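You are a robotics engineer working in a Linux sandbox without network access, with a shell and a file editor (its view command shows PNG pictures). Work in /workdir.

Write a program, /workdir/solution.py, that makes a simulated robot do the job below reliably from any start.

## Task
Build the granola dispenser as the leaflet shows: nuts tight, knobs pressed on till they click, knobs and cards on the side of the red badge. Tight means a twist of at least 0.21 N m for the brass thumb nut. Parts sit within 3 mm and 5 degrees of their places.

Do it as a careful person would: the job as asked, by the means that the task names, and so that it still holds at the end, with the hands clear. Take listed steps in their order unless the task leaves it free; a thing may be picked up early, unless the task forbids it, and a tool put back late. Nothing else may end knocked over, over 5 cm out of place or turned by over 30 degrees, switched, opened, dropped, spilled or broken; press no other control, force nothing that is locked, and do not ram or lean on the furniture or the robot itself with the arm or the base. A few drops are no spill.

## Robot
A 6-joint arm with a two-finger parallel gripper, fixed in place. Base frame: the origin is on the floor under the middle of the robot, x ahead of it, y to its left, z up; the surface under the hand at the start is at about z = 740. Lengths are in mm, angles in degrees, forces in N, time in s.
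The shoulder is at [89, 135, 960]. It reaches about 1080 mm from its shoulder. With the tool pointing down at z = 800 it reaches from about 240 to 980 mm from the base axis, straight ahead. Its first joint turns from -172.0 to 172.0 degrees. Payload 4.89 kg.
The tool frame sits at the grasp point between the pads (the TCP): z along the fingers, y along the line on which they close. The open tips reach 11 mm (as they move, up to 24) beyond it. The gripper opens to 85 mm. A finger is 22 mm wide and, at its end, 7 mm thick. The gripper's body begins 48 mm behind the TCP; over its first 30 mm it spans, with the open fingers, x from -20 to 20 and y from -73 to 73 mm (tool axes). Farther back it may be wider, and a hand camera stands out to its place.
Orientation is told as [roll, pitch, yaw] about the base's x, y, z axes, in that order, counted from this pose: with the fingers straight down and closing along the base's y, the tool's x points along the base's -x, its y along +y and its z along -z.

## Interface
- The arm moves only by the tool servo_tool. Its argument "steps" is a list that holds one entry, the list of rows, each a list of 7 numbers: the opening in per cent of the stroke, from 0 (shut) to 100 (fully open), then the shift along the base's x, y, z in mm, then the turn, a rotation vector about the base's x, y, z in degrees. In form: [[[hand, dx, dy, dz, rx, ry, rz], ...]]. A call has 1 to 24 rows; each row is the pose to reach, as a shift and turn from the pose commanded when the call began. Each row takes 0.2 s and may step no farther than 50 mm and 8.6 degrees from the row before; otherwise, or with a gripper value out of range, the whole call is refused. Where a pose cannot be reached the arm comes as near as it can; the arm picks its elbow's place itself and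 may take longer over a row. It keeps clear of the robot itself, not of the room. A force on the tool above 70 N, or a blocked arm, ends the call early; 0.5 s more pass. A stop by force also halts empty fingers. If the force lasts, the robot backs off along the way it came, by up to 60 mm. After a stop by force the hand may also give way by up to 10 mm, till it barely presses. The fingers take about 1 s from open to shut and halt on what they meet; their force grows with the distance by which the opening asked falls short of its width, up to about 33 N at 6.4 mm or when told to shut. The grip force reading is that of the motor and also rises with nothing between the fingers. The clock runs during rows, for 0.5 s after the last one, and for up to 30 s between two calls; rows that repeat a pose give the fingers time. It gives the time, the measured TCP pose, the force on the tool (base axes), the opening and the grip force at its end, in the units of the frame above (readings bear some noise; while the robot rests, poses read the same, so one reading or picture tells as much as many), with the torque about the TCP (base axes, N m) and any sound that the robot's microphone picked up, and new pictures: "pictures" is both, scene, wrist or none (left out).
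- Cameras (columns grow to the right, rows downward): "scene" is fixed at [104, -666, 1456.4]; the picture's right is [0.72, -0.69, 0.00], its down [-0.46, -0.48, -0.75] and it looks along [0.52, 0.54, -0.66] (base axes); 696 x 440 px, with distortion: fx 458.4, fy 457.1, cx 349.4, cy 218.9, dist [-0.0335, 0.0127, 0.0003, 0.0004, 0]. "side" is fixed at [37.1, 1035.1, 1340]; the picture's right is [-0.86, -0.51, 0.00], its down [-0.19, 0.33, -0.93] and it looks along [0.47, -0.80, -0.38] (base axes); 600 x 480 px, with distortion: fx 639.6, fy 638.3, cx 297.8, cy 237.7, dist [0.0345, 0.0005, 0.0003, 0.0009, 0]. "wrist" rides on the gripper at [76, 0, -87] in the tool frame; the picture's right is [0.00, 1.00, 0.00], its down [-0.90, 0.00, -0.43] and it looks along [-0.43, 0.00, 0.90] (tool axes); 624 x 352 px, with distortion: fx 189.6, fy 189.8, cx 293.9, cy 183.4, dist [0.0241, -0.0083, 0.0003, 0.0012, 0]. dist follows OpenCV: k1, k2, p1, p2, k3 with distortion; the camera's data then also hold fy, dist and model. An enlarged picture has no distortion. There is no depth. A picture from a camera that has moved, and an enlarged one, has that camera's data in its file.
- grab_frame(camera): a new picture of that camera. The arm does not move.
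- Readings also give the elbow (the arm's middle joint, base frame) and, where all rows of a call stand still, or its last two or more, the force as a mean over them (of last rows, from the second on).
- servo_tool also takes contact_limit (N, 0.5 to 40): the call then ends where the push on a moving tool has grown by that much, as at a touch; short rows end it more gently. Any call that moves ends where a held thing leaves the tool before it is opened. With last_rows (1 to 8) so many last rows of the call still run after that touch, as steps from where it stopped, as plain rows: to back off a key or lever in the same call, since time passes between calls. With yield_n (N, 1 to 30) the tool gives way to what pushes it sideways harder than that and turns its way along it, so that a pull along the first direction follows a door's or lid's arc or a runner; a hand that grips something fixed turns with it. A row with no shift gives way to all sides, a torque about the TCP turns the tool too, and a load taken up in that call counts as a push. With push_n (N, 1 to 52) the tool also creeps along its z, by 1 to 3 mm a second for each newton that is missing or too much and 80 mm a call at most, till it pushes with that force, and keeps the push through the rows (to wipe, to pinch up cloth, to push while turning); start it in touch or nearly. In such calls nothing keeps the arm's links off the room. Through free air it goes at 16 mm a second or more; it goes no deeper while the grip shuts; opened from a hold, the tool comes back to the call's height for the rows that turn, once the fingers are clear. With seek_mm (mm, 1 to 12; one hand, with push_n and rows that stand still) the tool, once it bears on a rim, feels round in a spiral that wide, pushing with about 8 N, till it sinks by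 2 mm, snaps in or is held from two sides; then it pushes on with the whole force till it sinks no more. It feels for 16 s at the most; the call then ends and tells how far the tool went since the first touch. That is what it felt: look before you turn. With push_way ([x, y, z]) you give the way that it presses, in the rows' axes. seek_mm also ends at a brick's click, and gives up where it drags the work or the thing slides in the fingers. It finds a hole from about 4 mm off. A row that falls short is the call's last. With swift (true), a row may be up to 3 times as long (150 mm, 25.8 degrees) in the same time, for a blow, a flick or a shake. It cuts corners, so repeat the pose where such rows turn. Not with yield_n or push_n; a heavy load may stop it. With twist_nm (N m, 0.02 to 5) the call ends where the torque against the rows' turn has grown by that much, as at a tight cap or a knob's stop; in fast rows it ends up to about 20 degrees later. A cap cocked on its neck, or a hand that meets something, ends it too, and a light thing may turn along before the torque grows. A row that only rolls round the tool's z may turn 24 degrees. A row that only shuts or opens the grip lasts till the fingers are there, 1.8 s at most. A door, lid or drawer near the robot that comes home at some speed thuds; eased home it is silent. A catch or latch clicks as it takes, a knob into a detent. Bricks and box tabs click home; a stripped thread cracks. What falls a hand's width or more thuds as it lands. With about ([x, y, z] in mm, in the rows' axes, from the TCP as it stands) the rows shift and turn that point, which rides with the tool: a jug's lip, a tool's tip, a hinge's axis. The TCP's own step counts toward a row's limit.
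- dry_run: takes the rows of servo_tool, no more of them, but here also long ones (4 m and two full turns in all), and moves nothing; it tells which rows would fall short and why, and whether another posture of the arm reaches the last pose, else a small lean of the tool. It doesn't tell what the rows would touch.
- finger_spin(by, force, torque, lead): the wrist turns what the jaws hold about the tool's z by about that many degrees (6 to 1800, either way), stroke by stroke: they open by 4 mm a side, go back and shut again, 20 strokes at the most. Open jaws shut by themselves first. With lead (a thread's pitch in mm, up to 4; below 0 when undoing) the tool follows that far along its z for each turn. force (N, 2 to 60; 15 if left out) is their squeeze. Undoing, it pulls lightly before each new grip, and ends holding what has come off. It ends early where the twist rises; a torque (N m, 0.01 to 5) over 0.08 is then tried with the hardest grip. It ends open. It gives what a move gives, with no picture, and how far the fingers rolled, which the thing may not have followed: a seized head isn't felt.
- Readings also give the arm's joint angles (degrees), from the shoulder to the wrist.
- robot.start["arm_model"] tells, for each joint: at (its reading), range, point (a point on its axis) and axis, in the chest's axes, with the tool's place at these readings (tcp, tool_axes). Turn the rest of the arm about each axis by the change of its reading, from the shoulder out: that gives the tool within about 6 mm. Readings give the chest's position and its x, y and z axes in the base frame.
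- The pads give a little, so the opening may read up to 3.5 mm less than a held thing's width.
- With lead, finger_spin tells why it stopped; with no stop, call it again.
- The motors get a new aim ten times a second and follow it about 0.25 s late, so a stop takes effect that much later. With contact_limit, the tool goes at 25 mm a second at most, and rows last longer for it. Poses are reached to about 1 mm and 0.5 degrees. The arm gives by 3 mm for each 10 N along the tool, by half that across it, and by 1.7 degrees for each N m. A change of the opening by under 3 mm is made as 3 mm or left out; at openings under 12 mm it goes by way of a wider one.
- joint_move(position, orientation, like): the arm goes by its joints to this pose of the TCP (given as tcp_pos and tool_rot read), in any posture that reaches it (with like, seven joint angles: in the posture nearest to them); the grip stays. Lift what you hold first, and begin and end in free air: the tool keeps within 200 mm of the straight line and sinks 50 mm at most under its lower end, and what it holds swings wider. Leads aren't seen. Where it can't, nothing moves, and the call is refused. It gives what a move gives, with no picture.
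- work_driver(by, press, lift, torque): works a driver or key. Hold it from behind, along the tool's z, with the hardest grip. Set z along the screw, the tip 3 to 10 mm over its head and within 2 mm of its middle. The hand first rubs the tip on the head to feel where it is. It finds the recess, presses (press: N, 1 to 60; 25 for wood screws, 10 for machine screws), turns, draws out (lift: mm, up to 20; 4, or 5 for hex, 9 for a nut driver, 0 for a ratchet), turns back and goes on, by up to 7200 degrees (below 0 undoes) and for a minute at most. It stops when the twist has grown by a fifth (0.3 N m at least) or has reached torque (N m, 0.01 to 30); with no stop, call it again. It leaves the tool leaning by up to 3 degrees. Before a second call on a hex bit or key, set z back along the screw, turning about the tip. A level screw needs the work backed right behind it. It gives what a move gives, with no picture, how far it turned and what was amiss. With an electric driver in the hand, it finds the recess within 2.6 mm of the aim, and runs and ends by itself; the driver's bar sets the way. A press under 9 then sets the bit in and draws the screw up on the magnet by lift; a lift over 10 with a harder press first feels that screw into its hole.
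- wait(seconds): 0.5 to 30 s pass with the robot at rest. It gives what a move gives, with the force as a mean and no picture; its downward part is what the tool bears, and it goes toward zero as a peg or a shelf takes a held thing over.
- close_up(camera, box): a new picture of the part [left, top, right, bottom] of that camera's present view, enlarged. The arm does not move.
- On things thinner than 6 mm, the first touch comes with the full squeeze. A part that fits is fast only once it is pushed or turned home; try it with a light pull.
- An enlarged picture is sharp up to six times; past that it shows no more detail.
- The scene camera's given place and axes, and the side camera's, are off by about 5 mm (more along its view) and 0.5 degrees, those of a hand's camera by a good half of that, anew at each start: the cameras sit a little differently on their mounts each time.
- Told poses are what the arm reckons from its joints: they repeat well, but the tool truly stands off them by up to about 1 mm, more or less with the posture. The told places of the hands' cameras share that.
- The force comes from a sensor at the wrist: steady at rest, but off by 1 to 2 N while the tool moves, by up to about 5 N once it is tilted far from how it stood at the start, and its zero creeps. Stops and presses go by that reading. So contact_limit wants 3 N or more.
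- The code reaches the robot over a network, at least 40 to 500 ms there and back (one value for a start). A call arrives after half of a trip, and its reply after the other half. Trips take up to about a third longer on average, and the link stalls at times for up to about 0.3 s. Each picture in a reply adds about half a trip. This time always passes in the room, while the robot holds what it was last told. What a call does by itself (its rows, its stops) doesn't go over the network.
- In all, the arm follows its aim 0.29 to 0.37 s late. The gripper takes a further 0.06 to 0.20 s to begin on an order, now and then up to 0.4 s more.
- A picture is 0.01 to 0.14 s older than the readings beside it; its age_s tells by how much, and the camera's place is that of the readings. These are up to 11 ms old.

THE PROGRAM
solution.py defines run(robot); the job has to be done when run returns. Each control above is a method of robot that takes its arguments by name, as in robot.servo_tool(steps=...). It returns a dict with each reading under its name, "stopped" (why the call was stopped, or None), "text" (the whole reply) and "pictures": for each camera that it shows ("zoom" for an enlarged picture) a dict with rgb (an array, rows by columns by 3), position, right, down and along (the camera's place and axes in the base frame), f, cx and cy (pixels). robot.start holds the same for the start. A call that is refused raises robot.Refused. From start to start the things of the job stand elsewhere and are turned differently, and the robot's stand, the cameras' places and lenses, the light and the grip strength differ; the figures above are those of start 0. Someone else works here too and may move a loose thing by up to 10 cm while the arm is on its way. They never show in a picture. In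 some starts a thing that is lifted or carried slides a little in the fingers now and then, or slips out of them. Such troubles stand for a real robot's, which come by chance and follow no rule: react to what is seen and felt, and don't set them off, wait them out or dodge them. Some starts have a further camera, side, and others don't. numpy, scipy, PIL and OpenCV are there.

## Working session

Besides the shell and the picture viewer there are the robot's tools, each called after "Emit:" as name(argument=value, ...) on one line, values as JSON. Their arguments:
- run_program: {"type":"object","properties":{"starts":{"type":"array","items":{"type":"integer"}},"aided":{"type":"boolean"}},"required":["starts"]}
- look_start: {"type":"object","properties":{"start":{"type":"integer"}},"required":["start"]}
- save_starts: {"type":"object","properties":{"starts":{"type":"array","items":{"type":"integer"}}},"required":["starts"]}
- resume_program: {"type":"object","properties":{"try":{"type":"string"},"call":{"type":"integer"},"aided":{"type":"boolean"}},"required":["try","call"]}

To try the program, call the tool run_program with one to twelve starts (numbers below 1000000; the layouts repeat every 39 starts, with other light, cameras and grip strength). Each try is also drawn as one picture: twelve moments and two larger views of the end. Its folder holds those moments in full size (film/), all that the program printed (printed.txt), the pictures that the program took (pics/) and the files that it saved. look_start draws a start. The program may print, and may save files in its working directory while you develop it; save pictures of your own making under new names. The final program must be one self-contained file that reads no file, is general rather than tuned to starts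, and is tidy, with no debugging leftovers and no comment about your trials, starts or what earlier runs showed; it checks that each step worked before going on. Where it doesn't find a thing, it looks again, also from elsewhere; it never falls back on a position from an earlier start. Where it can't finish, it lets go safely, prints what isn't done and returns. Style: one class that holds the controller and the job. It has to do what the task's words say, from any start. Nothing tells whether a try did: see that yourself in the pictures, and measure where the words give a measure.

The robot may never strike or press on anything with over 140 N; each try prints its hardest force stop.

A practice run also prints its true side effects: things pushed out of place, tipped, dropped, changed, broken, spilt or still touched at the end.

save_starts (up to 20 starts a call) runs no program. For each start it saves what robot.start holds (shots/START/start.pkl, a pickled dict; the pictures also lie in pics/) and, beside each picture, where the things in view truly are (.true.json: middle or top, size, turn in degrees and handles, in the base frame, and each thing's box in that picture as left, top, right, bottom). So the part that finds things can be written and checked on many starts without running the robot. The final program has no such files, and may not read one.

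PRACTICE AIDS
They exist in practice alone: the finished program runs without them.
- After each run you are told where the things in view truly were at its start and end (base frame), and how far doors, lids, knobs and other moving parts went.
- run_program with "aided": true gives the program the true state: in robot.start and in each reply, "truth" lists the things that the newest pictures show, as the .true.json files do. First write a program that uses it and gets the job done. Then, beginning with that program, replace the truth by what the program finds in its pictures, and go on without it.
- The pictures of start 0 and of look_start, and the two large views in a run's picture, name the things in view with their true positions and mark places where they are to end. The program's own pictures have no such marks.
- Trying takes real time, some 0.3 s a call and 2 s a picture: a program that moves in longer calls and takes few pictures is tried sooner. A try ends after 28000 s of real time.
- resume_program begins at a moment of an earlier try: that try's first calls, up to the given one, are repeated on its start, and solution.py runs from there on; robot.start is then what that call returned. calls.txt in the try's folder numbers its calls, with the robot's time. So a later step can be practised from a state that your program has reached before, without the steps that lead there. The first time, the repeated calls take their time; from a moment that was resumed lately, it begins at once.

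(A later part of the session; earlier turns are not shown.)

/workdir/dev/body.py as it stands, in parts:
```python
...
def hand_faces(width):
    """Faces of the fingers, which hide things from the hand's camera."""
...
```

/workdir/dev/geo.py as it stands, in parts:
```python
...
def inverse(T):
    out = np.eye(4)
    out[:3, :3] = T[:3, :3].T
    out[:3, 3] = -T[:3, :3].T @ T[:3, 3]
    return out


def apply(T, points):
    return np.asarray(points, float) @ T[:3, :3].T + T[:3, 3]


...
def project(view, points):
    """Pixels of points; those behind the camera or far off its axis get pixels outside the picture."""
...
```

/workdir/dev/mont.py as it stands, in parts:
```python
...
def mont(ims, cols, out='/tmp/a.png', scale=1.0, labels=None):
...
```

```bash
cd /workdir/dev; cat find.py ctl.py
```

```text
from body import *


# ---------------------------------------------------------------- finding things on the table

CELL, LAYER, BINS = 2.5, 4.0, 8
PLAN_CORNER, PLAN_SIZE = (250, -900), (362, 720)


def slopes(view):
    """How fast and in which direction the picture changes at each pixel, and what its grain accounts for."""
    grey = view.tone.mean(2, keepdims=True)
    planes = np.dstack([grey, view.tone - grey])
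    gx, gy = (cv2.Sobel(planes, -1, *order) / 8 for order in ((1, 0), (0, 1)))
    xx, xy, yy = (gx * gx).sum(2), (gx * gy).sum(2), (gy * gy).sum(2)
    slope = np.sqrt(xx + yy)
    return slope, np.arctan2(2 * xy, xx - yy) / 2, 0.6 + 2.5 * np.percentile(slope, 30)


def edge_rays(view):
    """For each pixel on an edge: its ray, the ray one pixel further along the edge, and how clear the edge is."""
    slope, angle, floor = slopes(view)
    pixels = np.dstack(np.meshgrid(np.arange(view.size[0]), np.arange(view.size[1])))
    across = np.dstack([np.cos(angle), np.sin(angle)])
    keep = (slope > 0.6 * floor) & (slope >= sample(slope, pixels + across)) & (slope >= sample(slope, pixels - across))
    order = np.argsort(slope[keep])
    slope, pixels, across = slope[keep][order], pixels[keep][order], across[keep][order]
    return rays_of(view, pixels), rays_of(view, pixels + across @ [[0, 1], [-1, 0]]), slope ** 2 / (slope ** 2 + floor ** 2)


def rays_of(view, pixels):
    return np.c_[(pixels - view.c) / view.f, np.ones(len(pixels))] @ view.T[:3, :3].T


def landing(view, rays, height):
    """Where these rays meet the level at that height."""
    return view.T[:2, 3] + rays[:, :2] * (height - view.T[2, 3]) / np.minimum(rays[:, 2:], -0.05)


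def edge_layer(views, rays, height, corner, size):
    """A plan of the level at this height: for each direction, how well the views agree on an edge in each cell."""
    total, count = np.zeros((*size, BINS), np.float32), np.zeros(size, np.float32)
    for view, (first, second, strength) in zip(views, rays):
        frame = (landing(view, rays_of(view, np.array([(0, 0), (1, 0), (1, 1), (0, 1)]) * view.size), height) - corner) / CELL
        low, high = (np.clip(end, 0, size).astype(int) for end in (frame.min(0), frame.max(0)))
        if (high - low).min() < 3:
            continue
        seen = cv2.fillConvexPoly(np.zeros(high - low, np.float32), np.int32(frame - low)[:, ::-1].copy(), 1)
        at = landing(view, first, height)
        along = landing(view, second, height) - at
        cell = np.rint((at - corner) / CELL).astype(int) - low
        keep = ((cell >= 0) & (cell < high - low)).all(1)
        direction = np.arctan2(along[keep, 1], along[keep, 0]) * BINS / np.pi
        marks = np.zeros((*seen.shape, BINS), np.float32)
        for step in (-0.3, 0.3):
            marks[(*cell[keep].T, np.rint(direction + step).astype(int) % BINS)] = strength[keep]
        window = np.s_[low[0]:high[0], low[1]:high[1]]
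        total[window] += 0.35 * marks + 0.65 * cv2.dilate(marks, np.ones((3, 3)))
        count[window] += seen
    total /= np.maximum(count, min(len(views), 1.5))[..., None]
    total -= cv2.blur(total.mean(2), (5, 5))[..., None]
    return np.ascontiguousarray((100 * total).astype(np.int16).transpose(2, 0, 1))


def template(s):
    """Points (x, y, z, direction) on the shape's level edges as seen from above."""
    pieces = visible_pieces(s, Z * 3000, length=6)
    pieces = pieces[abs(pieces[:, 1, 2] - pieces[:, 0, 2]) < 0.5]
    pieces = pieces[np.linspace(0, len(pieces) - 1, min(len(pieces), 72)).astype(int)]
    along = pieces[:, 1] - pieces[:, 0]
    return np.c_[pieces.mean(1), np.arctan2(along[:, 1], along[:, 0])]


def candidates(name, layer, allowed, count):
    """The allowed cells, turns and scores at which the plans best show a thing of this kind."""
    points, period, size = template(KINDS[name].shape), KINDS[name].period, allowed.shape
    radius = np.linalg.norm(points[:, :2], axis=1).max()
    yaws = np.arange(0, period or 1, np.degrees(1.3 * CELL / radius))
    best, which = np.zeros(size, np.int16), np.zeros(size, np.int16)
    for index, yaw in enumerate(yaws):
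        total = np.zeros(size, np.int16)
        steps = np.rint(apply(pose(yaw=yaw), points[:, :3])[:, :2] / CELL).astype(int)
        for (i, j), (_, _, z, direction) in zip(steps, points):
            plan = layer(round(z / LAYER) * LAYER)[round((direction + np.radians(yaw)) * BINS / np.pi) % BINS]
            total[max(0, -i):size[0] - max(0, i), max(0, -j):size[1] - max(0, j)] += \
                plan[max(0, i):size[0] + min(0, i), max(0, j):size[1] + min(0, j)]
        which[total > best] = index
        np.maximum(best, total, out=best)
    best = np.float32(allowed * best / 100 / len(points))
    peaks = np.argwhere((best == cv2.dilate(best, np.ones((9, 9)))) & (best > 0.15))
    peaks = peaks[np.argsort(-best[tuple(peaks.T)])[:count]]
    return [(peak, yaws[which[tuple(peak)]], best[tuple(peak)]) for peak in peaks]


def tint_of(rgb):
    """Colours as logarithms: brightness, red over green and green over blue."""
    return np.log(np.asarray(rgb, np.float32) + 8) @ np.array([[1 / 3, 1, 0], [1 / 3, -1, 1], [1 / 3, 0, -1]], np.float32)


def bare_masks(views):
    """For each view, where it shows bare table: wide smooth stretches of the commonest light colour."""
    tints = [tint_of(cv2.blur(view.rgb, (5, 5))) for view in views]
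    some = np.vstack([tint[::8, ::8].reshape(-1, 3) for tint in tints])
    table = np.median(some[some[:, 0] >= np.percentile(some[:, 0], 55)], axis=0)
    masks = []
    for view, tint in zip(views, tints):
        slope, _, floor = slopes(view)
        plain = (slope < floor) & ((abs(tint - table)[..., 1:].max(2) < 0.1) | (view.rgb.max(2) > 250))
        _, label, stats, _ = cv2.connectedComponentsWithStats(cv2.erode(np.uint8(plain), np.ones((3, 3))), connectivity=4)
        masks.append(cv2.dilate(np.uint8((label > 0) & (stats[label, cv2.CC_STAT_AREA] > 5000)), np.ones((5, 5))))
    return masks


def showing(views, point, count=4):
    """The nearest views that have this point in them."""
    seeing = [view for view in views if inside(view, project(view, point), 10)]
    return sorted(seeing, key=lambda view: np.linalg.norm(view.T[:3, 3] - point))[:count]


def tints_at(points, views):
    """The colours that the views show at these points, against the light parts of each picture."""
    found = [np.zeros((0, 3))]
    for view in views:
        pixels = project(view, points)
        all_over = tint_of(view.rgb[::12, ::12].reshape(-1, 3))
        table = np.median(all_over[all_over[:, 0] >= np.percentile(all_over[:, 0], 70)], axis=0)
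        found.append((tint_of(sample(view.rgb, pixels)) - table)[inside(view, pixels)])
    return np.vstack(found)


def colour_share(colour, points, views):
    tints = tints_at(points, views)
    return ((tints > colour[0]) & (tints < colour[1])).all(1).sum() / max(len(tints), 1)


def pocket_merit(T, views):
    """How much the front of a hopper in this pose looks like its pocket, which is beige."""
    points = [(x, y, 76) for x in range(-28, 29, 8) for y in (-52, -50, -48)] + [(x, -50, z) for x in (-29.5, 29.5) for z in (82, 90, 97)]
    warmth = tints_at(apply(T, points), views)[:, 1:].sum(1)
    return np.clip(warmth, -0.05, 0.15).sum() / max(len(warmth), 20) + 0.1 * fit(pocket_shape(), T, views, 1.0, (1,))[1]


def facing(name, T, views):
    """T turned so that the badge, the orange card or the pocket is in front, and how well the colours suit it."""
    if name == 'hopper':
        T = max((T @ pose(yaw=yaw) for yaw in FOUR), key=lambda T: pocket_merit(T, views))
    options = [T, T @ pose(yaw=180)] if name in ('stand', 'holder') else [T]
    shares = [max(colour_share(colour, apply(T, points), views) for colour, points in KIT[name][1]) for T in options]
    return options[np.argmax(shares)], max(shares)


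def examine(name, T, views):
    """A candidate's pose, refined, and its merit; the merit is 0 if its colours or edges are wrong."""
    views = showing(views, apply(T, Z * KINDS[name].boxes[0][3] / 2))
    if facing(name, T, views)[1] < 0.15:
        return T, 0.0
    T, score = fit(KINDS[name].shape, T, views, 4, FLAT if KINDS[name].period else (0, 1), 4)
    T, share = facing(name, T, views)
    return T, (score + 0.2 * share) * (score > 0.25 and share > 0.25)


def overlap(one, other):
    return gaps(moved_balls(one.T, part_balls(one.kind)), boxes_of([other])).min() < -4 or \
        np.linalg.norm(one.T[:3, 3] - other.T[:3, 3]) < 22


def detect(views, wanted, known, corner, allowed):
    """Finds up to so many things of each wanted kind on the allowed cells, clear of the known ones."""
    rays = [edge_rays(view) for view in views]
    layer = functools.cache(lambda z: edge_layer(views, rays, corner[2] + z, corner[:2], allowed.shape))
    options = []
    for name, count in wanted.items():
        for cell, yaw, score in candidates(name, layer, allowed, count + 5):
            T, merit = examine(name, pose(*corner[:2] + CELL * cell, corner[2], yaw), views)
            if merit and score + merit > 0.75:
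                options.append(Record(kind=name, T=T, merit=score + merit))
    found = []
    for thing in sorted(options, key=lambda thing: -thing.merit):
        if sum(other.kind == thing.kind for other in found) < wanted[thing.kind] and \
                not any(overlap(thing, other) or overlap(other, thing) for other in found + known):
            found.append(thing)
    return found


def plan_points(corner, size, z=0.0):
    return corner + np.dstack([*np.meshgrid(*(CELL * np.arange(n) for n in size), indexing='ij'), np.full(size, z)])


def seen_bare(views, masks, points):
    """Through which of these points some view sees bare table."""
    bare = np.zeros(points.shape[:-1], bool)
    for view, mask in zip(views, masks):
        pixels = project(view, points)
        bare |= inside(view, pixels) & (sample(mask, pixels) > 0)
    return bare


def table_top(bare):
    """The cells within the outline of the widest bare stretch."""
    _, label, stats, _ = cv2.connectedComponentsWithStats(np.uint8(bare))
    widest = label == 1 + np.argmax(stats[1:, cv2.CC_STAT_AREA])
    return cv2.fillConvexPoly(np.zeros(bare.shape, np.uint8), cv2.convexHull(cv2.findNonZero(np.uint8(widest))), 1) > 0


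def grown(cells, margin):
    return cv2.dilate(np.uint8(cells), np.ones((1 + 2 * round(margin / CELL),) * 2)) > 0


def find_leaflet(bare, corner, near):
    """The leaflet near this point, told by its foot: covered table, with bare table before it and at its ends."""
    offsets = plan_points(np.array([-250, -250, 0]), (201, 201))[::2, ::2]
    cells = plan_points(corner, bare.shape)[::2, ::2]
    allowed, found = np.linalg.norm(cells - near, axis=2) < 450, []
    for yaw in range(360):
        x, y = apply(pose(yaw=-yaw), offsets).transpose(2, 0, 1)[:2]
        under, before, beside = (abs(x) < 208) & (abs(y - 24) < 20), (abs(x) < 208) & (abs(y + 6) < 10), (abs(abs(x) - 226) < 14) & (abs(y - 24) < 20)
        kernel = before / before.sum() + beside / beside.sum() / 2 - 1.5 * under / under.sum()
        score = cv2.filter2D(np.float32(bare[::2, ::2]), -1, kernel, borderType=cv2.BORDER_CONSTANT) * allowed
        found.append((score.max(), pose(*cells.reshape(-1, 3)[score.argmax()], yaw)))
    score, T = max(found, key=lambda item: item[0])
    return [Record(kind='leaflet', T=T, merit=score)] if score > 0.9 else []


def covered(things, corner, size, margin):
    """The cells that lie under these things or within the margin of them."""
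    cover = np.zeros(size, np.uint8)
    for thing in things:
        for hx, hy, _, _, x, y in boxes_round(thing):
            outline = apply(thing.T @ pose(x, y), np.array([(1, 1, 0), (-1, 1, 0), (-1, -1, 0), (1, -1, 0)]) * (hx + margin, hy + margin, 0))
            cv2.fillConvexPoly(cover, np.int32(np.rint((outline - corner) / CELL))[:, 1::-1].copy(), 1)
    return cover > 0


def strangers(views, masks, unexplained, corner):
    """Boxes round whatever else stands on the table, as high as the views leave room for."""
    _, label, stats, _ = cv2.connectedComponentsWithStats(cv2.morphologyEx(np.uint8(unexplained), cv2.MORPH_OPEN, np.ones((9, 9))))
    found = []
    for index in range(1, len(stats)):
        points = corner + CELL * np.pad(np.argwhere(label == index), ((0, 0), (0, 1)))
        columns = points[::1 + len(points) // 400] + np.arange(10, 290, 20)[:, None, None] * Z
        heights = 10 + 20 * np.cumprod(~seen_bare(views, masks, columns), axis=0).sum(0)
        (x, y), size, yaw = cv2.minAreaRect(np.float32(points[:, :2]))
        found.append(Record(kind='stranger', T=pose(x, y, corner[2], yaw), boxes=[(size[0] / 2, size[1] / 2, 0, np.percentile(heights, 75), 0, 0)]))
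    return found
from find import *


TABLE = 740.0                   # the table's height until it has been measured
SKY = 110.0                     # all that is loose is lower than this
SURE = 0.52                     # the share of its edges that a thing has to show
LEANS = (0, 15, -15, 25, -25, 35, -35, 45, -45, 55, -55)


class Trouble(Exception):
    """A step did not work out."""


class DispenserBuilder:
    """Drives the arm and builds the granola dispenser."""

    def __init__(self, robot):
        self.robot = robot
        self.arm = arm_of(robot.start['arm_model'], np.array(robot.start['chest position']))
        self.note(robot.start)
        self.aim = self.hand.copy()
        self.opening = self.width
        self.lens = view_of(robot.start['pictures']['wrist'])
        self.mount = inverse(self.hand) @ self.lens.told
        self.correction = np.eye(4)
        self.table = TABLE
        self.things = [Record(kind='stranger', T=pose(800, 0, TABLE), boxes=[(600, 1200, 0, 290, 0, 0)], home=None)]
        self.held = self.top = None
        self.built = {}

    # ------------------------------------------------------------ moving

    def note(self, reply):
        self.hand = shift(reply['tcp_pos'])
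        self.hand[:3, :3] = Rotation.from_euler('xyz', reply['tool_rot'], degrees=True).as_matrix()
        self.width, self.force = reply['width'], np.array(reply['ft_force'])
        self.reply = reply
        return reply

    def servo(self, poses, **options):
        """Sends the hand through these poses; returns why it stopped early, or None."""
        while poses:
            rows = []
            for T in poses[:24]:
                rotvec = rotvec_of(T @ inverse(self.aim))
                if np.linalg.norm(rotvec) > 165:
                    break
                rows.append([self.opening / 0.85, *(T[:3, 3] - self.aim[:3, 3]), *rotvec])
            rows = np.round(rows, 3)
            rows[:, 0] = np.clip(rows[:, 0], 0, 100)
            reply = self.note(self.robot.servo_tool(steps=[rows.tolist()], pictures='none', **options))
            if reply['stopped'] or 'push_n' in options:
                log('   stopped:', reply['stopped'] and reply['stopped'][:90], self.force, heard(reply))  # dev
                self.aim = self.hand.copy()
                return reply['stopped']
            if heard(reply): log('   heard', heard(reply))  # dev
            self.aim, poses = poses[len(rows) - 1], poses[len(rows):]
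        return None

    def ends(self, goal):
        a, b = coordinates(self.aim), coordinates(goal)
        b[5] = a[5] + wrap(b[5] - a[5])
        return a, b

    def line(self, goal, step=30.0):
        return self.servo([pose_at(c) for c in eased(*self.ends(goal), step)] + [goal])

    def feel(self, goal, limit=4.0):
        """Creeps toward goal; tells whether something was touched on the way."""
        a, b = self.ends(goal)
        count = int(np.clip(max(np.linalg.norm(b[:3] - a[:3]), np.linalg.norm(b[3:] - a[3:])) / 2, 1, 24))
        return bool(self.servo([pose_at(c) for c in np.linspace(a, b, count + 1)[1:]], contact_limit=limit))

    def set_opening(self, width):
        self.opening = width
        self.servo([self.aim])

    def trim(self, goal, tolerance=0.35):
        """Takes out what the joints' friction left of the way to goal; returns the lead that the aim needs."""
        for _ in range(3):
            miss, twist = goal[:3, 3] - self.hand[:3, 3], rotvec_of(goal @ inverse(self.hand))
            if np.linalg.norm(miss) < tolerance and np.linalg.norm(twist) < 0.25 or np.linalg.norm(miss) > 4:
                break
            self.servo([shift(0.8 * miss) @ turn(0.8 * twist, self.aim[:3, 3]) @ self.aim] * 2)
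        return self.aim @ inverse(self.hand)

    # ------------------------------------------------------------ finding clear ways

    def obstacles(self, *but):
        return boxes_of([t for t in self.things if t is not self.held and not any(t is other for other in but)])

    def room(self, hand, width, boxes, load=None, floor=0.0):
        """Least gap of the pads and of all else to the boxes and the table; None if out of reach."""
        arm = posture(self.arm, hand)
        if arm is None:
            return None
        balls = np.vstack([moved_balls(hand, hand_balls(width)), arm.balls] + ([] if load is None else [moved_balls(hand, load)]))
        gap = np.minimum(gaps(balls, boxes), balls[:, 2] - balls[:, 3] - self.table - floor)
        return gap[:24].min(), gap[24:].min()

    def route(self, start, goal, width, load=None):
        """Corners of a clear way from start to goal: up, across above all that is loose, and down."""
        boxes = self.obstacles()
        a, b = coordinates(start), coordinates(goal)
        ends = [self.room(T, width, boxes, load) for T in (start, goal)]
        if ends[1] is None:
            return None
        need = [min(end) - 1 if end else -np.inf for end in ends]
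        arms = [posture(self.arm, T) for T in (start, goal)]
        expected = wrap(b[5] - a[5]) if arms[0] is None else (arms[1].joints - arms[0].joints) @ (1, 0, 0, 0, 0, -1)
        b[5] = a[5] + expected + wrap(b[5] - a[5] - expected)

        def clear(p, q, least, floor=0.0):
            count = 2 + int(np.linalg.norm(q[:3] - p[:3]) / 15 + (np.linalg.norm(q[3:5] - p[3:5]) + abs(q[5] - p[5])) / 8)
            rooms = (self.room(pose_at(c), width, boxes, load, floor) for c in np.linspace(q, p, count)[:-1])
            return all(room is not None and min(room) >= least for room in rooms)

        def raised(c, height):
            top = c.copy()
            top[2] = max(height, c[2])
            for _ in range(25):
                if posture(self.arm, pose_at(top)):
                    break
                top[:2] -= 10 * unit(top[:2] - self.arm.root[:2])
            return top

        for least in (20, 8):
            for height in np.arange(min(a[2], b[2]), self.table + 560, 20):
                over_a, over_b = raised(a, height), raised(b, height)
                middle = raised((over_a + over_b) / 2, height)
                for way in ([over_a, over_b], [over_a, middle, over_b]):
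                    if all(clear(p, q, least, SKY - 10) and clear(p, p, least, SKY - 10) for p, q in zip(way, way[1:])) \
                            and clear(a, over_a, min(need[0], 4)) and clear(over_b, b, min(need[1], 4)):
                        return [a] + way + [b]
        return None

    def travel(self, goal, opening=None):
        """Takes the hand, and what it holds, to goal by a clear way."""
        width = self.width if opening is None else max(opening, self.width)
        load = self.held and moved_balls(inverse(self.held.grasp), part_balls(self.held.kind))
        corners = self.route(self.aim, goal, width, load)
        if corners is None:
            raise Trouble('no clear way for the arm')
        legs = [[pose_at(c) for c in eased(p, q, 30 if self.held else 42)] for p, q in zip(corners, corners[1:]) if abs(q - p).max() > 1e-6]
        if opening is not None and opening != self.opening:
            if self.aim[2, 3] < self.table + 280 and len(legs) > 1 and self.servo(legs.pop(0)):
                raise Trouble('the arm was stopped on its way up')
            self.opening = opening
        stopped = self.servo(sum(legs, []) + [goal])
        if stopped:
            raise Trouble('the arm was stopped on its way: ' + stopped)

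    # ------------------------------------------------------------ looking

    def look(self, points=None):
        """A picture from the hand's camera, enlarged to these points or to the part that the fingers leave free."""
        size = np.array(self.lens.size)
        if points is None:
            middle, half = np.array([self.lens.c[0], size[1] / 4 + 10]), size / 4
        else:
            self.lens.T = self.hand @ self.mount @ self.correction
            pixels = np.clip(project(self.lens, points), 0, size)
            half = size / 2 * np.clip(((np.ptp(pixels, axis=0) + 16) / size).max(), 1 / 6, 1)
            middle = np.clip((pixels.min(0) + pixels.max(0)) / 2, half, size - half)
        box = [int(v) for v in np.r_[middle - half, middle + half]]
        view = view_of(self.robot.close_up(camera='wrist', box=box)['pictures']['zoom'], self.correction)
        view.hand, view.fingers = view.told @ inverse(self.mount), hand_faces(self.width)
        view.blockers = apply(view.hand, view.fingers)
        if self.held:
            self.held.T = view.hand @ inverse(self.held.grasp)
        return view

    def look_at(self, *things):
        if self.held:
            self.held.T = self.hand @ inverse(self.held.grasp)
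        return self.look(np.vstack([apply(t.T, part_balls(t.kind)[:, :3]) for t in things]))

    def screen(self, view, thing):
        """Tells the view what may hide this thing."""
        near = [t for t in self.things if t is not thing and t.kind in KIT | {'card': 0} and np.linalg.norm((t.T - thing.T)[:2, 3]) < 170]
        view.blockers = np.concatenate([apply(view.hand, view.fingers)] + [apply(t.T, KINDS[t.kind].shape.faces) for t in near])
        return view

    def measure(self, thing, views, reach=3.0, free=None):
        """Corrects the place of a standing thing from these views; tells whether they show it there."""
        kind = KINDS[thing.kind]
        T, score = fit(kind.shape, thing.T, [self.screen(view, thing) for view in views], reach, free or (FLAT if kind.period else (0, 1)))
        log('   measure', thing.kind, 'moved', fmt(inverse(thing.T) @ T), round(score, 2), keep=(thing.kind, views[-1], T))  # dev
        if score >= SURE:
            thing.T = T
        return score >= SURE

    def vantage(self, point, height, yaw=0.0, tilt=0.0):
        """A pose from which the camera sees the point from that height, as nearly from above as the arm allows."""
        inward = np.cross(unit((point - self.arm.root) * (1, 1, 0)), Z)
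        boxes = self.obstacles()
        for rise, slant in itertools.product((0, 60, 130), range(0, 50, 4)):
            hand = (shift(point) @ turn(inward * slant) @ pose(yaw=yaw) @ turn(Y * tilt)
                    @ pose(z=(height + rise) / np.cos(np.radians(slant))) @ turn(Y * 5) @ shift(-self.mount[:3, 3]))
            room = self.room(hand, self.width, boxes, floor=SKY - 10)
            if room and min(room) > 20 and posture(self.arm, hand).joints[2] > 25:
                return hand
        return None

    def scan(self, sights, thing=None):
        """Pictures from all of these vantages (point, height, yaw, tilt) that the arm can get to."""
        views = []
        for sight in sights:
            hand = self.vantage(*sight)
            if hand is not None and self.route(self.aim, hand, self.width) is not None:
                self.travel(hand, 0)
                views.append(self.look_at(thing) if thing else self.look())
        return views
```

```bash
cd /workdir/dev; cat job.py dbg.py mk.sh feas.py showsave.py sv.py
```

```text
    # ------------------------------------------------------------ finding the kit

    @property
    def corner(self):
        return np.array([*PLAN_CORNER, self.table])

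    def all(self, name):
        return [thing for thing in self.things if thing.kind == name]

    def sweep(self, aside=0.0):
        """Pictures of all the table that the arm can reach, row by row."""
        rows = [[(x + aside / 2, y + aside) for y in (range(600, -601, -300), range(-450, 451, 300))[row % 2]]
                for row, x in enumerate(range(340, 1000, 160))]
        return self.scan([(np.array([*point, self.table]), 450) for point in sum(rows, [])])

    def survey(self):
        """Finds the table, the kit's parts, the leaflet and whatever else stands about."""
        views, found = [], []
        for aside in (0, 110):
            views += self.sweep(aside)
            masks = bare_masks(views)
            bare = seen_bare(views, masks, plan_points(self.corner, PLAN_SIZE))
            self.top = table_top(bare)
            found = detect(views, {name: count for name, (count, _) in KIT.items()}, [], self.corner, grown(self.top, 15))
            missing = [name for name, (count, _) in KIT.items() if sum(t.kind == name for t in found) < count]
            if not missing:
                break
        if 'stand' in missing or 'bridge' in missing:
            raise Trouble('not found: ' + ', '.join(missing))
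        stand = next(thing for thing in found if thing.kind == 'stand')
        found += find_leaflet(bare | covered(found, self.corner, PLAN_SIZE, 4), self.corner, stand.T[:3, 3])
        found += strangers(views, masks, self.top & ~bare & ~covered(found, self.corner, PLAN_SIZE, 18), self.corner)
        found += [Record(kind='card', T=holder.T @ slot, slot=slot) for holder in found if holder.kind == 'holder' for slot in SLOTS]
        for thing in found:
            thing.home = None
        self.things = found
        log('found', [(t.kind, *t.T[:2, 3].round(), round(yaw_of(t.T))) for t in found])  # dev
        return views

    def calibrate(self):
        """Learns how the camera truly sits on the hand, and the table's height, by seeing the bridge from all sides."""
        bridge, = self.all('bridge')
        form = KINDS['bridge'].shape
        for _ in range(3):
            sights = [(0, 0, 380), (0, 30, 270), (0, -25, 270), (90, 0, 270), (170, 0, 270), (0, 0, 250), (-90, 0, 270)]
            views = self.scan([(bridge.T[:3, 3], height, yaw, tilt) for yaw, tilt, height in sights], bridge)
            T, correction, score = calibration(form, bridge.T, views)
            log('calibration', fmt(T), fmt(correction), round(score, 2), len(views))  # dev
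            scores = [fit(form, T, [view], 1.0)[1] for view in views]
            log('  views', np.array(scores))  # dev
            if len(views) >= 5 and min(scores) > SURE:
                break
            self.find_again(bridge)
        else:
            raise Trouble('the camera could not be calibrated')
        rise = T[2, 3] - self.table
        self.correction, self.table = correction, T[2, 3]
        for thing in self.things:
            thing.T = pose(z=rise) @ thing.T
        bridge.T = pose(*T[:3, 3], yaw_of(T))

    def settle_places(self, views):
        """Corrects the places of the things found before the camera was calibrated."""
        for view in views:
            view.T = view.told @ self.correction
        for thing in self.things:
            if thing.kind in KIT and thing.kind != 'bridge':
                T, score = fit(KINDS[thing.kind].shape, thing.T, showing(views, thing.T[:3, 3]), 8, FLAT if KINDS[thing.kind].period else (0, 1))
                thing.T = T if score > 0.3 else thing.T
        self.sort_cards()
        stand, = self.all('stand')
        if not self.measure(stand, self.scan([(stand.T[:3, 3] + Z * 40, 290, yaw) for yaw in (0, 90)], stand), 4):
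            raise Trouble('the stand is not where it was found')

    def sort_cards(self):
        for card in self.all('card'):
            if card.slot is not None:
                card.T = self.all('holder')[0].T @ card.slot

    def find_again(self, thing):
        """Looks for a thing that isn't where it was thought to be: round that place, then everywhere."""
        if thing.kind == 'card':
            thing, = self.all('holder')
        last = np.array([*thing.T[:2, 3], self.table])
        log('find again', thing.kind, last)  # dev
        known = [t for t in self.things if t is not thing and t.kind == thing.kind]
        for wide in (False, True):
            views = self.sweep() if wide else self.scan([(last + (x, y, 0), 400) for x, y in ((-70, 90), (70, 90), (70, -90), (-70, -90))])
            near = np.linalg.norm(plan_points(self.corner, PLAN_SIZE) - last, axis=2) < (2000 if wide else 220)
            found = detect(views, {thing.kind: 1}, known, self.corner, grown(self.top, 15) & near)
            if found:
                thing.T = found[0].T
                log('  found at', fmt(thing.T), round(found[0].merit, 2))  # dev
                self.sort_cards()
                return
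        raise Trouble(f'the {thing.kind} is lost')

    # ------------------------------------------------------------ choosing grips

    def comfort(self, hands, width, boxes):
        """A cost for standing at these poses that grows as things come near; None if one can't be taken."""
        rooms = []
        for hand in hands:
            rooms.append(self.room(hand, width, boxes))
            if rooms[-1] is None or min(rooms[-1]) < 0:
                return None
        joints = np.array([posture(self.arm, hand).joints for hand in hands])
        return (max(0, 10 - min(room[1] for room in rooms)) + 2 * max(0, 3 - min(room[0] for room in rooms))
                + max(0, 28 - joints[:, 2].min()) / 3 + abs(joints[0, 5]) / 50)

    def choose(self, part, goals, leans=LEANS, out=Z):
        """The best way to hold the part so that it can go to one of the goals, coming from the side out."""
        boxes, plans = self.obstacles(part), []
        approach = KINDS[part.kind].depth + 25
        for lean in leans:
            extra = 0.4 * abs(abs(lean) - abs(leans[0]))
            if plans and min(plan.cost for plan in plans) < extra:
                break
            for way in KINDS[part.kind].grips:
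                grasp = hand_on(way, lean)
                cost = self.comfort([shift(Z * rise) @ part.T @ grasp for rise in (0, 30, 60, hover_of(way))], way.opening, boxes)
                for goal in goals(grasp) if cost is not None else ():
                    put = goal @ grasp
                    more = self.comfort([put, shift(out * approach) @ put, shift(Z * 70) @ put], way.opening - 2, boxes)
                    if more is not None:
                        more += np.linalg.norm(lean_and_yaw(put)[0]) / 10 + extra + way.cost
                        plans.append(Record(way=way, lean=lean, grasp=grasp, goal=goal, cost=cost + more))
        return min(plans, key=lambda plan: plan.cost, default=None)

    # ------------------------------------------------------------ picking up

    def sighted(self, part, reach):
        """Corrects the part's place from a new picture; tells whether it is there and faces as was thought."""
        view = self.look_at(part)
        if not self.measure(part, [view], reach):
            return False
        if part.kind == 'hopper':
            before, part.T = part.T, facing('hopper', part.T, [view])[0]
            return abs(wrap(yaw_of(part.T) - yaw_of(before))) < 45
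        return True

    def take(self, part, plan):
        """Takes the part up as planned; tells whether it is now in the hand."""
        way, top = plan.way, max(box[3] for box in KINDS[part.kind].boxes)
        hover = shift(Z * hover_of(way))
        self.travel(hover @ part.T @ plan.grasp, way.opening)
        high = self.aim
        if self.sighted(part, 7):
            high = hover @ part.T @ plan.grasp
            self.line(high)
            close = shift(Z * (top - way.low + 8))
            if not self.feel(close @ part.T @ plan.grasp, 5) and self.sighted(part, 2.5):
                lead = self.trim(close @ part.T @ plan.grasp)
                if not self.feel(lead @ part.T @ plan.grasp, 5) and self.grip(part, way):
                    self.feel(shift(Z * (KINDS[part.kind].depth * (part.kind == 'card') + 12)) @ self.aim, 15)
                    self.line(shift(Z * 30) @ self.aim, 12)
                    return self.holding()
        self.set_opening(way.opening)
        self.line(pose(z=high[2, 3] - self.aim[2, 3]) @ self.aim)
        return False

    def grip(self, part, way):
        """Shuts the fingers on the standing part and notes how it sits in them."""
        self.set_opening(0)
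        log('   grip', self.width, self.reply['finger_force'], self.force)  # dev
        if abs(self.width - way.width + 1) > 2.6:
            return False
        view = self.look_at(part)
        self.measure(part, [view], 2.5)
        part.grasp, part.width, self.held = inverse(part.T) @ view.hand, self.width, part
        log('   grasp off plan', fmt(inverse(self.plan.grasp) @ part.grasp))  # dev
        part.look = self.seen_in_hand(view, inverse(part.grasp), 1.5)[0]
        return True

    def holding(self):
        if self.held and abs(self.width - self.held.width) > 1.5:
            log('   lost it: width', self.width, 'was', self.held.width)  # dev
            self.held.T, self.held = self.hand @ inverse(self.held.grasp), None
        return self.held is not None

    def seen_in_hand(self, view, guess, reach):
        """The held part's pose in the hand's frame as this view shows it, and how well it shows it."""
        pads = pose(z=8 - tip_reach(self.width))
        form = placed(KINDS[self.held.kind].shape, inverse(pads) @ guess)
        view.blockers = apply(view.hand, view.fingers)
        moved, score = fit(form, view.hand @ pads, [view], reach, (0, 1, 2, 4) if reach < 3 else (0, 2, 4), 1.5 * reach)
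        seen = inverse(view.hand) @ moved @ inverse(pads) @ guess
        log('   in hand', fmt(inverse(view.hand @ pads) @ moved), round(score, 2), keep=(self.held.kind, view, view.hand @ seen))  # dev
        return seen, score

    def check_grasp(self, view):
        """Follows the held part if it has slid in the fingers."""
        part = self.held
        seen, score = self.seen_in_hand(view, part.look, 1.5)
        if score < SURE + 0.1:
            wide = self.seen_in_hand(view, self.seen_in_hand(view, part.look, 9)[0], 1.5)
            seen, score = wide if wide[1] > score + 0.05 else (seen, score)
        if score >= SURE - 0.1:
            part.grasp, part.look = part.grasp @ part.look @ inverse(seen), seen
        part.T = view.hand @ inverse(part.grasp)

    # ------------------------------------------------------------ putting down

    def line_up(self, support, place, out):
        """Brings the held part to 3 mm before its way in; returns the hand's pose with the part home, and the aim's lead."""
        part = self.held
        depth = KINDS[part.kind].depth
        over = shift(out * (depth + 30)) @ support.T @ place @ part.grasp
        aside = shift(unit(over[:3, 0] * (1, 1, 0)) * 45) @ over
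        room = self.room(aside, self.width, self.obstacles(), moved_balls(inverse(part.grasp), part_balls(part.kind)))
        self.travel(aside if out[2] > 0.9 and room and min(room) > 8 else over)
        if not self.holding():
            raise Trouble(f'the {part.kind} slipped out of the fingers')
        view = self.look_at(part, support)
        self.check_grasp(view)
        self.measure(support, [view])
        back = shift(support.T[:3, 1] * 4 * (part.kind == 'lid'))
        self.line(back @ shift(out * (depth + 30)) @ support.T @ place @ part.grasp, 15)
        self.feel(back @ shift(out * (depth + 4)) @ support.T @ place @ part.grasp)
        if not self.holding():
            raise Trouble(f'the {part.kind} slipped out of the fingers')
        self.check_grasp(self.look_at(part))
        home = support.T @ place @ part.grasp
        self.line(shift(out * (depth + 3)) @ home, 3)
        return home, self.trim(shift(out * (depth + 3)) @ home)

    def short_of(self, home, out=Z):
        return (self.hand[:3, 3] - home[:3, 3]) @ out

    def let_go(self, out=Z):
        part, self.held = self.held, None
        part.T = self.hand @ inverse(part.grasp)
        self.set_opening(min(85, self.width + 12))
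        self.feel(shift(out * 25) @ self.aim, 6)
        self.line(shift(Z * 45) @ self.aim)

    def seat(self, support, place):
        """Lowers the held part into its place and lets go."""
        part = self.held
        home, lead = self.line_up(support, place, Z)
        self.feel(shift(-Z * (3 if part.kind != 'card' else -0.5)) @ lead @ home, 4)
        log('   short', self.hand[:3, 3] - home[:3, 3], self.force)  # dev
        if self.short_of(home) > 1.5:
            self.look_at(part, support)
            raise Trouble(f'the {part.kind} does not go in')
        self.let_go()

    def screw_on(self, support, place):
        """Sets the held nut on its stud and turns it tight."""
        home, lead = self.line_up(support, place, Z)
        self.feel(shift(-Z * 6) @ lead @ home, 4)
        log('   short', self.hand[:3, 3] - home[:3, 3], self.force)  # dev
        for _ in range(5):
            reply = self.note(self.robot.finger_spin(by=1800, force=20, torque=0.3, lead=1.25))
            self.aim, self.opening = self.hand.copy(), self.width
            log('   spin', self.hand[:3, 3] - home[:3, 3], reply['fingers rolled'], reply['stopped'], reply['moment'])  # dev
            if reply['stopped']:
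                break
        self.held = None
        self.line(shift(Z * 70) @ self.aim)
        if 'torque' not in (reply['stopped'] or '') or self.short_of(home) > 70 - 8.5:
            raise Trouble('the nut did not come tight')

    def press_on(self, support, place):
        """Presses the held knob on its spindle till it clicks."""
        out = (support.T @ place)[:3, 2]
        home, lead = self.line_up(support, place, out)
        for limit in (4, 4, 6, 8):
            self.feel(shift(-out * 7) @ lead @ home, limit)
            log('   short', self.short_of(home, out), self.force)  # dev
            if 'heard' in self.reply['text']:
                break
        else:
            raise Trouble('the knob did not click')
        self.feel(lead @ home, 5)
        log('   back', self.hand[:3, 3] - home[:3, 3], self.force)  # dev
        self.let_go(self.hand[:3, 2])

    # ------------------------------------------------------------ the job

    def goals_for(self, name, goal):
        """The poses that are as good as goal for a part of this kind, for a given hold on it."""
        def goals(grasp):
            if name == 'knob':
                upright = max(range(360), key=lambda a: (goal @ pose(yaw=a) @ grasp)[2, 2])
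                return [goal @ pose(yaw=upright + a) for a in (0, 20, -20, 40, -40)]
            return [goal @ pose(yaw=a) for a in range(0, 360, KINDS[name].period or 30)]
        return goals

    def step(self, name, side, on, place):
        """Does one step of the leaflet."""
        support = self.built.get((on, side)) or self.built[on, 0]
        stand = self.built['stand', 0]
        for _ in range(4):
            loose = [part for part in self.all(name) if part.home is None]
            if name == 'card':
                part = next(card for card in loose if card.slot is SLOTS[side > 0] or np.array_equal(card.slot, SLOTS[side > 0]))
            else:
                part = max(loose, key=lambda part: side * (inverse(stand.T) @ part.T)[0, 3])
            goal = support.T @ place
            leans = {'nut': (0,), 'knob': (45, 40, 50, 35, 55, -45, 30, 60)}.get(name, LEANS)
            plan = self.choose(part, self.goals_for(name, goal), leans, goal[:3, 2])
            if plan is None:
                raise Trouble(f'no way to take the {name}')
            self.plan = plan  # dev
            log('STEP', name, side, 'lean', plan.lean, 'cost', round(plan.cost, 1), 'at', fmt(part.T), 't', self.reply['t'])  # dev
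            if self.take(part, plan):
                break
            self.find_again(part)
        else:
            raise Trouble(f'the {name} could not be picked up')
        {'nut': self.screw_on, 'knob': self.press_on}.get(name, self.seat)(support, inverse(support.T) @ plan.goal)
        part.T = support.T @ place @ pose(z=-10 * (name == 'nut'))
        part.home, self.built[name, side] = (support, place), part
        if not self.measure(part, [self.look_at(part)]):
            log('   NOT SEEN in place')  # dev

    def run(self):
        views = self.survey()
        self.calibrate()
        self.settle_places(views)
        self.built['stand', 0], = self.all('stand')
        self.build()

    def build(self):
        for name, side, on, place in STEPS:
            if (name, side) not in self.built:
                checkpoint(self, name, side)  # dev
                self.step(name, side, on, place)
import pickle, os, traceback
np.set_printoptions(precision=2,suppress=True,linewidth=170)
SAVE=[]; CALLS=[0]; LOG=[]
def fmt(T): return '%s r%s'%(T[:3,3],rotvec_of(T))
def heard(r): return [l for l in r['text'].split('\n') if l.startswith('heard')]
def log(*a,keep=None):
    tag=''
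    if keep:
        v=Record(**{k:x for k,x in vars(keep[1]).items() if k!='tone'}); v.blockers=np.float32(v.blockers); SAVE.append((keep[0],v,keep[2])); tag=' #%d'%(len(SAVE)-1)
    line='%4d '%CALLS[0]+' '.join(str(x) for x in a).replace('np.float64','')+tag
    LOG.append(line); open('log.txt','a').write(line+'\n')
def checkpoint(j,name,side):
    d={k:v for k,v in vars(j).items() if k!='robot'}; d['reply']={k:v for k,v in j.reply.items() if k!='pictures'}
    pickle.dump((CALLS[0],d),open('ck_%s%d.pkl'%(name,side),'wb')); log('checkpoint',name,side)
class Counting:
    def __init__(s,r): s.r=r; s.start=r.start; s.Refused=r.Refused
    def __getattr__(s,n):
        f=getattr(s.r,n)
        def g(**k): CALLS[0]+=1; return f(**k)
        return g
def run(robot):
    robot=Counting(robot); j=None
    try:
        if os.path.exists('/workdir/dev/RESUME'):
            CALLS[0],d=pickle.load(open('/workdir/runs/'+open('/workdir/dev/RESUME').read().strip(),'rb'))
            j=DispenserBuilder.__new__(DispenserBuilder); vars(j).update(d); j.robot=robot; j.build()
        else:
            j=DispenserBuilder(robot); j.run()
    except Exception: log(traceback.format_exc()); print(traceback.format_exc()[-600:])
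    finally:
        pickle.dump(SAVE,open('save.pkl','wb'))
        print('built',len(j.built)-1,'of 20')
cd /workdir/dev; python3 build.py geo.py parts.py body.py find.py ctl.py job.py dbg.py
import sys,time; sys.path.insert(0,'/workdir')
from solution import *
W=pickle.load(open('/workdir/dev/world.pkl','rb'))
for s,(things,top) in W.items():
    st=pickle.load(open(f'/workdir/shots/{s}/start.pkl','rb'))
    j=DispenserBuilder(Record(start=st)); j.things=things+[Record(kind='card',T=h.T@sl,slot=sl) for h in things if h.kind=='holder' for sl in SLOTS]
    for t in j.things: t.home=None
    S,=j.all('stand'); j.built['stand',0]=S; out=[]; t0=time.time(); cur=j.aim
    for name,side,on,place in STEPS:
        sup=j.built.get((on,side)) or j.built[on,0]; loose=[p for p in j.all(name) if p.home is None]
        part=loose[0] if name=='card' else max(loose,key=lambda p:side*(inverse(S.T)@p.T)[0,3]); goal=sup.T@place
        leans={'nut':(0,),'knob':(45,40,50,35,55,-45,30,60)}.get(name,LEANS)
        pl=j.choose(part,j.goals_for(name,goal),leans,goal[:3,2])
        if pl is None: out.append('%s:NONE(%d,%d)'%(name,*part.T[:2,3]))
        else:
            hov=shift(Z*hover_of(pl.way))@part.T@pl.grasp; r1=j.route(cur,hov,pl.way.opening)
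            j.held=part; over=shift(goal[:3,2]*(KINDS[name].depth+30))@pl.goal@pl.grasp
            r2=j.route(shift(Z*42)@part.T@pl.grasp,over,pl.way.width,moved_balls(inverse(pl.grasp),part_balls(name))); j.held=None; cur=shift(Z*70)@pl.goal@pl.grasp
            if pl.lean!=leans[0] or pl.cost>10+4.5*(name=='knob') or r1 is None or r2 is None: out.append('%s:%d/%.0f%s%s'%(name,pl.lean,pl.cost,'!1'*(r1 is None),'!2'*(r2 is None)))
        part.T=goal@pose(z=-10*(name=='nut')); part.home=1; j.built[name,side]=part
    print(s,'%.0fs'%(time.time()-t0),' '.join(out))
import sys,pickle
from body import *; from draw import *; from mont import mont
S=pickle.load(open(sys.argv[1],'rb'))
idx=eval(sys.argv[2]) if len(sys.argv)>2 else range(len(S))
print([(i,s[0]) for i,s in enumerate(S)])
mont([overlay(S[i][1],[(KINDS[S[i][0]].shape,S[i][2])]) for i in idx],int(sys.argv[3]) if len(sys.argv)>3 else 3,labels=list(idx),scale=float(sys.argv[4]) if len(sys.argv)>4 else 0.7)
import pickle
from body import *
from truth import things as truth
def survey(s):
    st,ps=pickle.load(open(f'/workdir/runs/012_start{s}/survey.pkl','rb'))
    return st,[view_of(p) for p in ps]
STARTS=[0,1,2,3,4,5,6,7,8,9,11,17]
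```

```bash
cd /workdir; ls runs | tail -30; cat runs/013_start0/log.txt | cut -c1-220 | tail -30; ls runs/013_start0; cat dev/draw.py dev/mont.py dev/truth.py dev/build.py
```

```text
002_start1
003_start0
004_start0
005_start0
006_start0
007_start0
008_start0
009_start0
010_start0
011_start0
012_start0
012_start1
012_start11
012_start17
012_start2
012_start3
012_start4
012_start5
012_start6
012_start7
012_start8
012_start9
013_start0
  58 checkpoint catcher 0
  58 STEP catcher 0 lean 0 cost 5.8 at [519.38 -50.45 739.7 ] r[ 0.    0.   90.08] t 111.2
  61    measure catcher moved [ 0.95 -0.83  0.  ] r[0.   0.   0.19] 0.83 #1
  64    measure catcher moved [ 0.34 -0.25  0.  ] r[ 0.    0.   -0.02] 0.84 #2
  69    grip 58.0 32.4 [ 0.  -0.4  0.4]
  70    measure catcher moved [-2.45 -0.2   0.  ] r[0.   0.   0.09] 0.84 #3
  70    grasp off plan [-3.47 -0.66  0.08] r[-0.01  0.04 -0.12]
  70    in hand [0.18 0.   0.62] r[-0.   -0.02 -0.  ] 0.89 #4
  74    in hand [ 0.2  -0.05 -0.09] r[ 0.   -0.04 -0.  ] 0.79 #5
  74    measure stand moved [0.06 0.69 0.  ] r[0.   0.   0.04] 0.74 #6
  77    in hand [0.25 0.02 0.04] r[ 0.    0.01 -0.  ] 0.82 #7
  82    stopped: stopped in row 4: the force on the tool changed by as much as was asked; the commanded pos [-0.4 -3.1 -1.3] []
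  82    short [ 0.82 -0.47  4.41] [-0.4 -3.1 -1.3]
  83 Traceback (most recent call last):
  File "solution.py", line 1409, in run
    j=DispenserBuilder(robot); j.run()
                               ~~~~~^^
  File "solution.py", line 1373, in run
    self.build()
    ~~~~~~~~~~^^
  File "solution.py", line 1379, in build
    self.step(name, side, on, place)
    ~~~~~~~~~^^^^^^^^^^^^^^^^^^^^^^^
  File "solution.py", line 1362, in step
    {'nut': self.screw_on, 'knob': self.press_on}.get(name, self.seat)(support, inverse(support.T) @ plan.goal)
    ~~~~~~~~~~~~~~~~~~~~~~~~~~~~~~~~~~~~~~~~~~~~~~~~~~~~~~~~~~~~~~~~~~^^^^^^^^^^^^^^^^^^^^^^^^^^^^^^^^^^^^^^^^^
  File "solution.py", line 1295, in seat
    raise Trouble(f'the {part.kind} does not go in')
<run_path>.Trouble: the catcher does not go in

calls.txt
ck_catcher0.pkl
film
film.png
log.txt
pics
printed.txt
save.pkl
solution.py
from geo import *
def overlay(v,items,crop=None,gam=0.7,scale=1):
    im=(255*(v.rgb/255.)**gam).astype(np.uint8)
    if scale!=1: im=cv2.resize(im,None,fx=scale,fy=scale,interpolation=cv2.INTER_CUBIC)
    allp=[]
    for s,T in items:
        b=inverse(T); pc=apply(T,visible_pieces(s,apply(b,v.T[:3,3]),apply(b,v.blockers)))
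        uv=(project(v,pc)+.5)*scale-.5; allp.append(uv.reshape(-1,2))
        for a,b in uv:
            a,b=a+(b-a)*.2,a+(b-a)*.8
            cv2.line(im,tuple(int(x) for x in a*16),tuple(int(x) for x in b*16),(255,0,255),1,cv2.LINE_AA,4)
    if crop:
        p=np.concatenate(allp); c=(p.min(0)+p.max(0))/2 if len(p) else np.array(im.shape[1::-1])/2
        x=int(np.clip(c[0]-crop/2,0,max(0,im.shape[1]-crop))); y=int(np.clip(c[1]-crop/2,0,max(0,im.shape[0]-crop))); im=im[y:y+crop,x:x+crop]
    return im
import numpy as np, cv2
from PIL import Image
def mont(ims, cols, out='/tmp/a.png', scale=1.0, labels=None):
    ims=[cv2.resize(i,None,fx=scale,fy=scale,interpolation=cv2.INTER_AREA if scale<1 else cv2.INTER_CUBIC) if scale!=1 else i for i in ims]
    ims=[np.dstack([i]*3) if i.ndim==2 else i for i in ims]
    h=max(i.shape[0] for i in ims); w=max(i.shape[1] for i in ims)
    rows=(len(ims)+cols-1)//cols
    o=np.zeros((h*rows,w*cols,3),np.uint8)
    for k,i in enumerate(ims):
        o[h*(k//cols):h*(k//cols)+i.shape[0],w*(k%cols):w*(k%cols)+i.shape[1]]=i
        if labels: cv2.putText(o,str(labels[k]),(w*(k%cols)+3,h*(k//cols)+14),0,0.5,(255,255,0),1,cv2.LINE_AA)
    Image.fromarray(o).save(out)
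import json,numpy as np
def things(i):
    seen={}
    import os
    for c in ('scene','wrist','side'):
        f=f'/workdir/shots/{i}/pics/000_{c}.true.json'
        if os.path.exists(f):
            for t in json.load(open(f))['things']: seen[(t['name'],tuple(t['centre']))]=t
    return list(seen.values())
import sys,re
out=''
for f in sys.argv[1:]:
    s=open('/workdir/dev/'+f).read()
    s=re.sub(r'^from (geo|parts|body|ctl|find|job) import \*\n+','',s,flags=re.M)
    out+=('\n' if s.startswith('    ') else '\n\n' if out else '')+s
open('/workdir/solution.py','w').write(out)
compile(out,'s','exec')
```

View /workdir/start0/pics/000_scene.png

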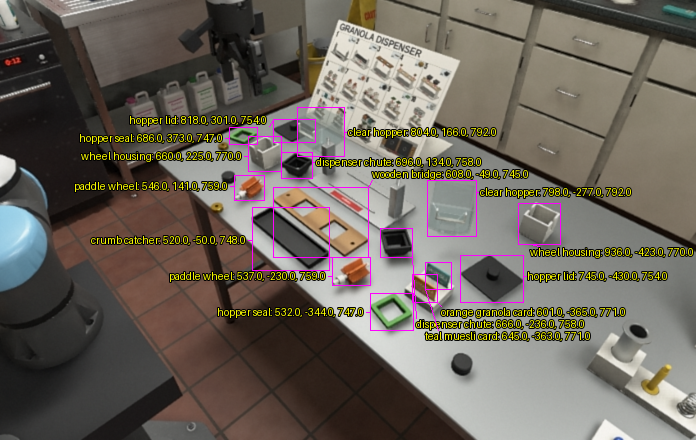

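```bash
cd /workdir/dev; python3 showsave.py ../runs/013_start0/save.pkl "[1,2,3,5,6,7]" 2 0.9
```

```text
[(0, 'stand'), (1, 'catcher'), (2, 'catcher'), (3, 'catcher'), (4, 'catcher'), (5, 'catcher'), (6, 'stand'), (7, 'catcher')]
```

View /tmp/a.png

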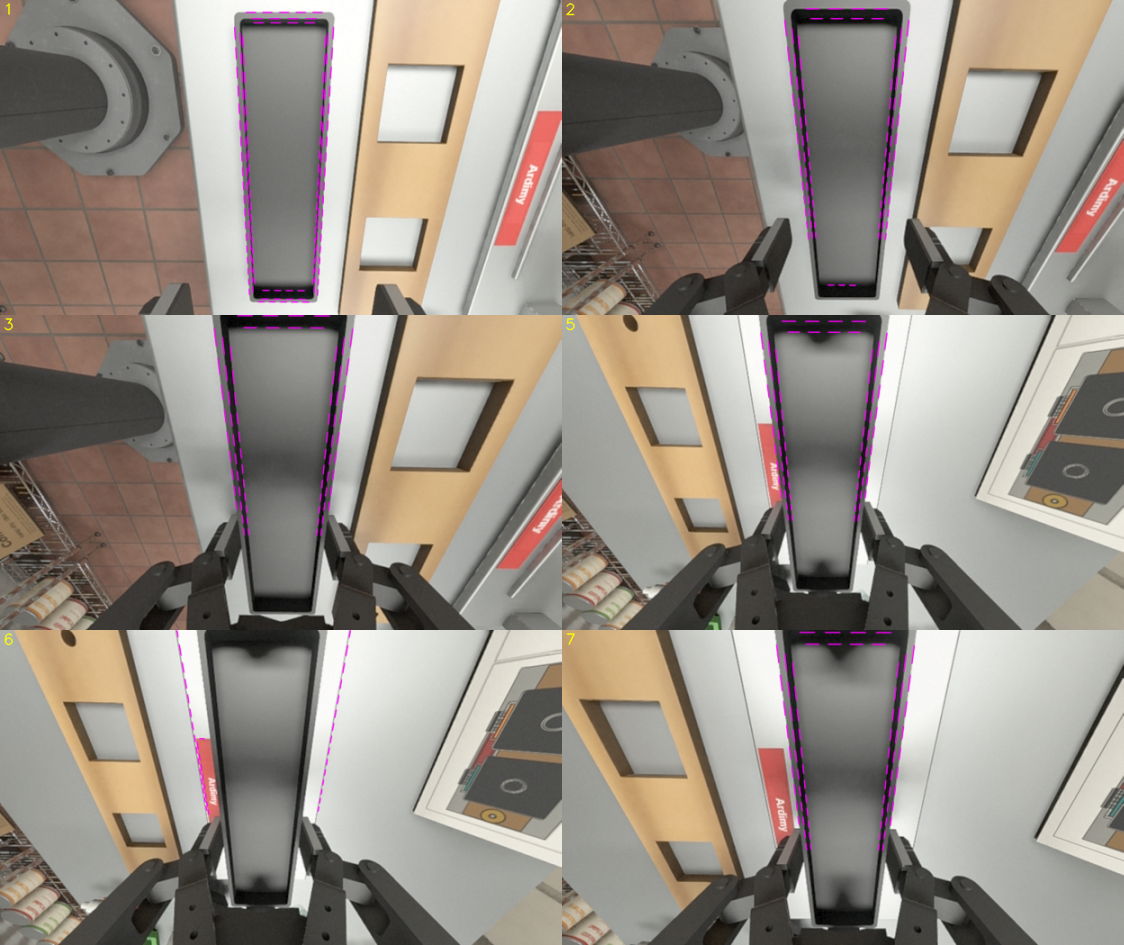

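```bash
cd /workdir/dev; cat > hf.py <<'E'
import sys,pickle,glob,json
from body import *; from mont import mont
from PIL import Image
S=pickle.load(open('../runs/013_start0/save.pkl','rb'))
def show(v,width):
    im=(255*(v.rgb/255.)**0.55).astype(np.uint8)
    F=apply(v.hand,hand_faces(width))
    for f in F:
        for i in range(4):
            p=project(v,np.linspace(f[i],f[(i+1)%4],6))
            cv2.polylines(im,[np.int32(p*16)],False,(255,0,255),1,cv2.LINE_AA,4)
    return im
ims=[show(S[2][1],74),show(S[5][1],58)]
mont(ims,1,scale=1.6)
for i in (2,5): print(S[i][1].f,S[i][1].c, (inverse(S[i][1].hand)@S[i][1].T)[:3])
E
python3 hf.py; ls ../runs/011_start0 ../runs/011_start0/pics | head -20
```

```text
[215.7 215.7] [317.8 210.6] [[-6.99355913e-03  9.01438062e-01  4.32851603e-01 -7.76641286e+01]
 [ 9.99942223e-01  9.83791675e-03 -4.33201018e-03  1.39604103e+00]
 [-8.16339689e-03  4.32796297e-01 -9.01454782e-01  8.78140533e+01]]
[180.8 180.8] [290.5 183.9] [[-6.99355913e-03  9.01438062e-01  4.32851603e-01 -7.76641286e+01]
 [ 9.99942223e-01  9.83791675e-03 -4.33201018e-03  1.39604103e+00]
 [-8.16339689e-03  4.32796297e-01 -9.01454782e-01  8.78140533e+01]]
../runs/011_start0:
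calls.txt
film
film.png
pics
printed.txt
save.pkl
solution.py
state.pkl

../runs/011_start0/pics:
000_scene.json
000_scene.png
000_side.json
000_side.png
000_wrist.json
000_wrist.png
004_zoom.json
004_zoom.png
016_zoom.json
```

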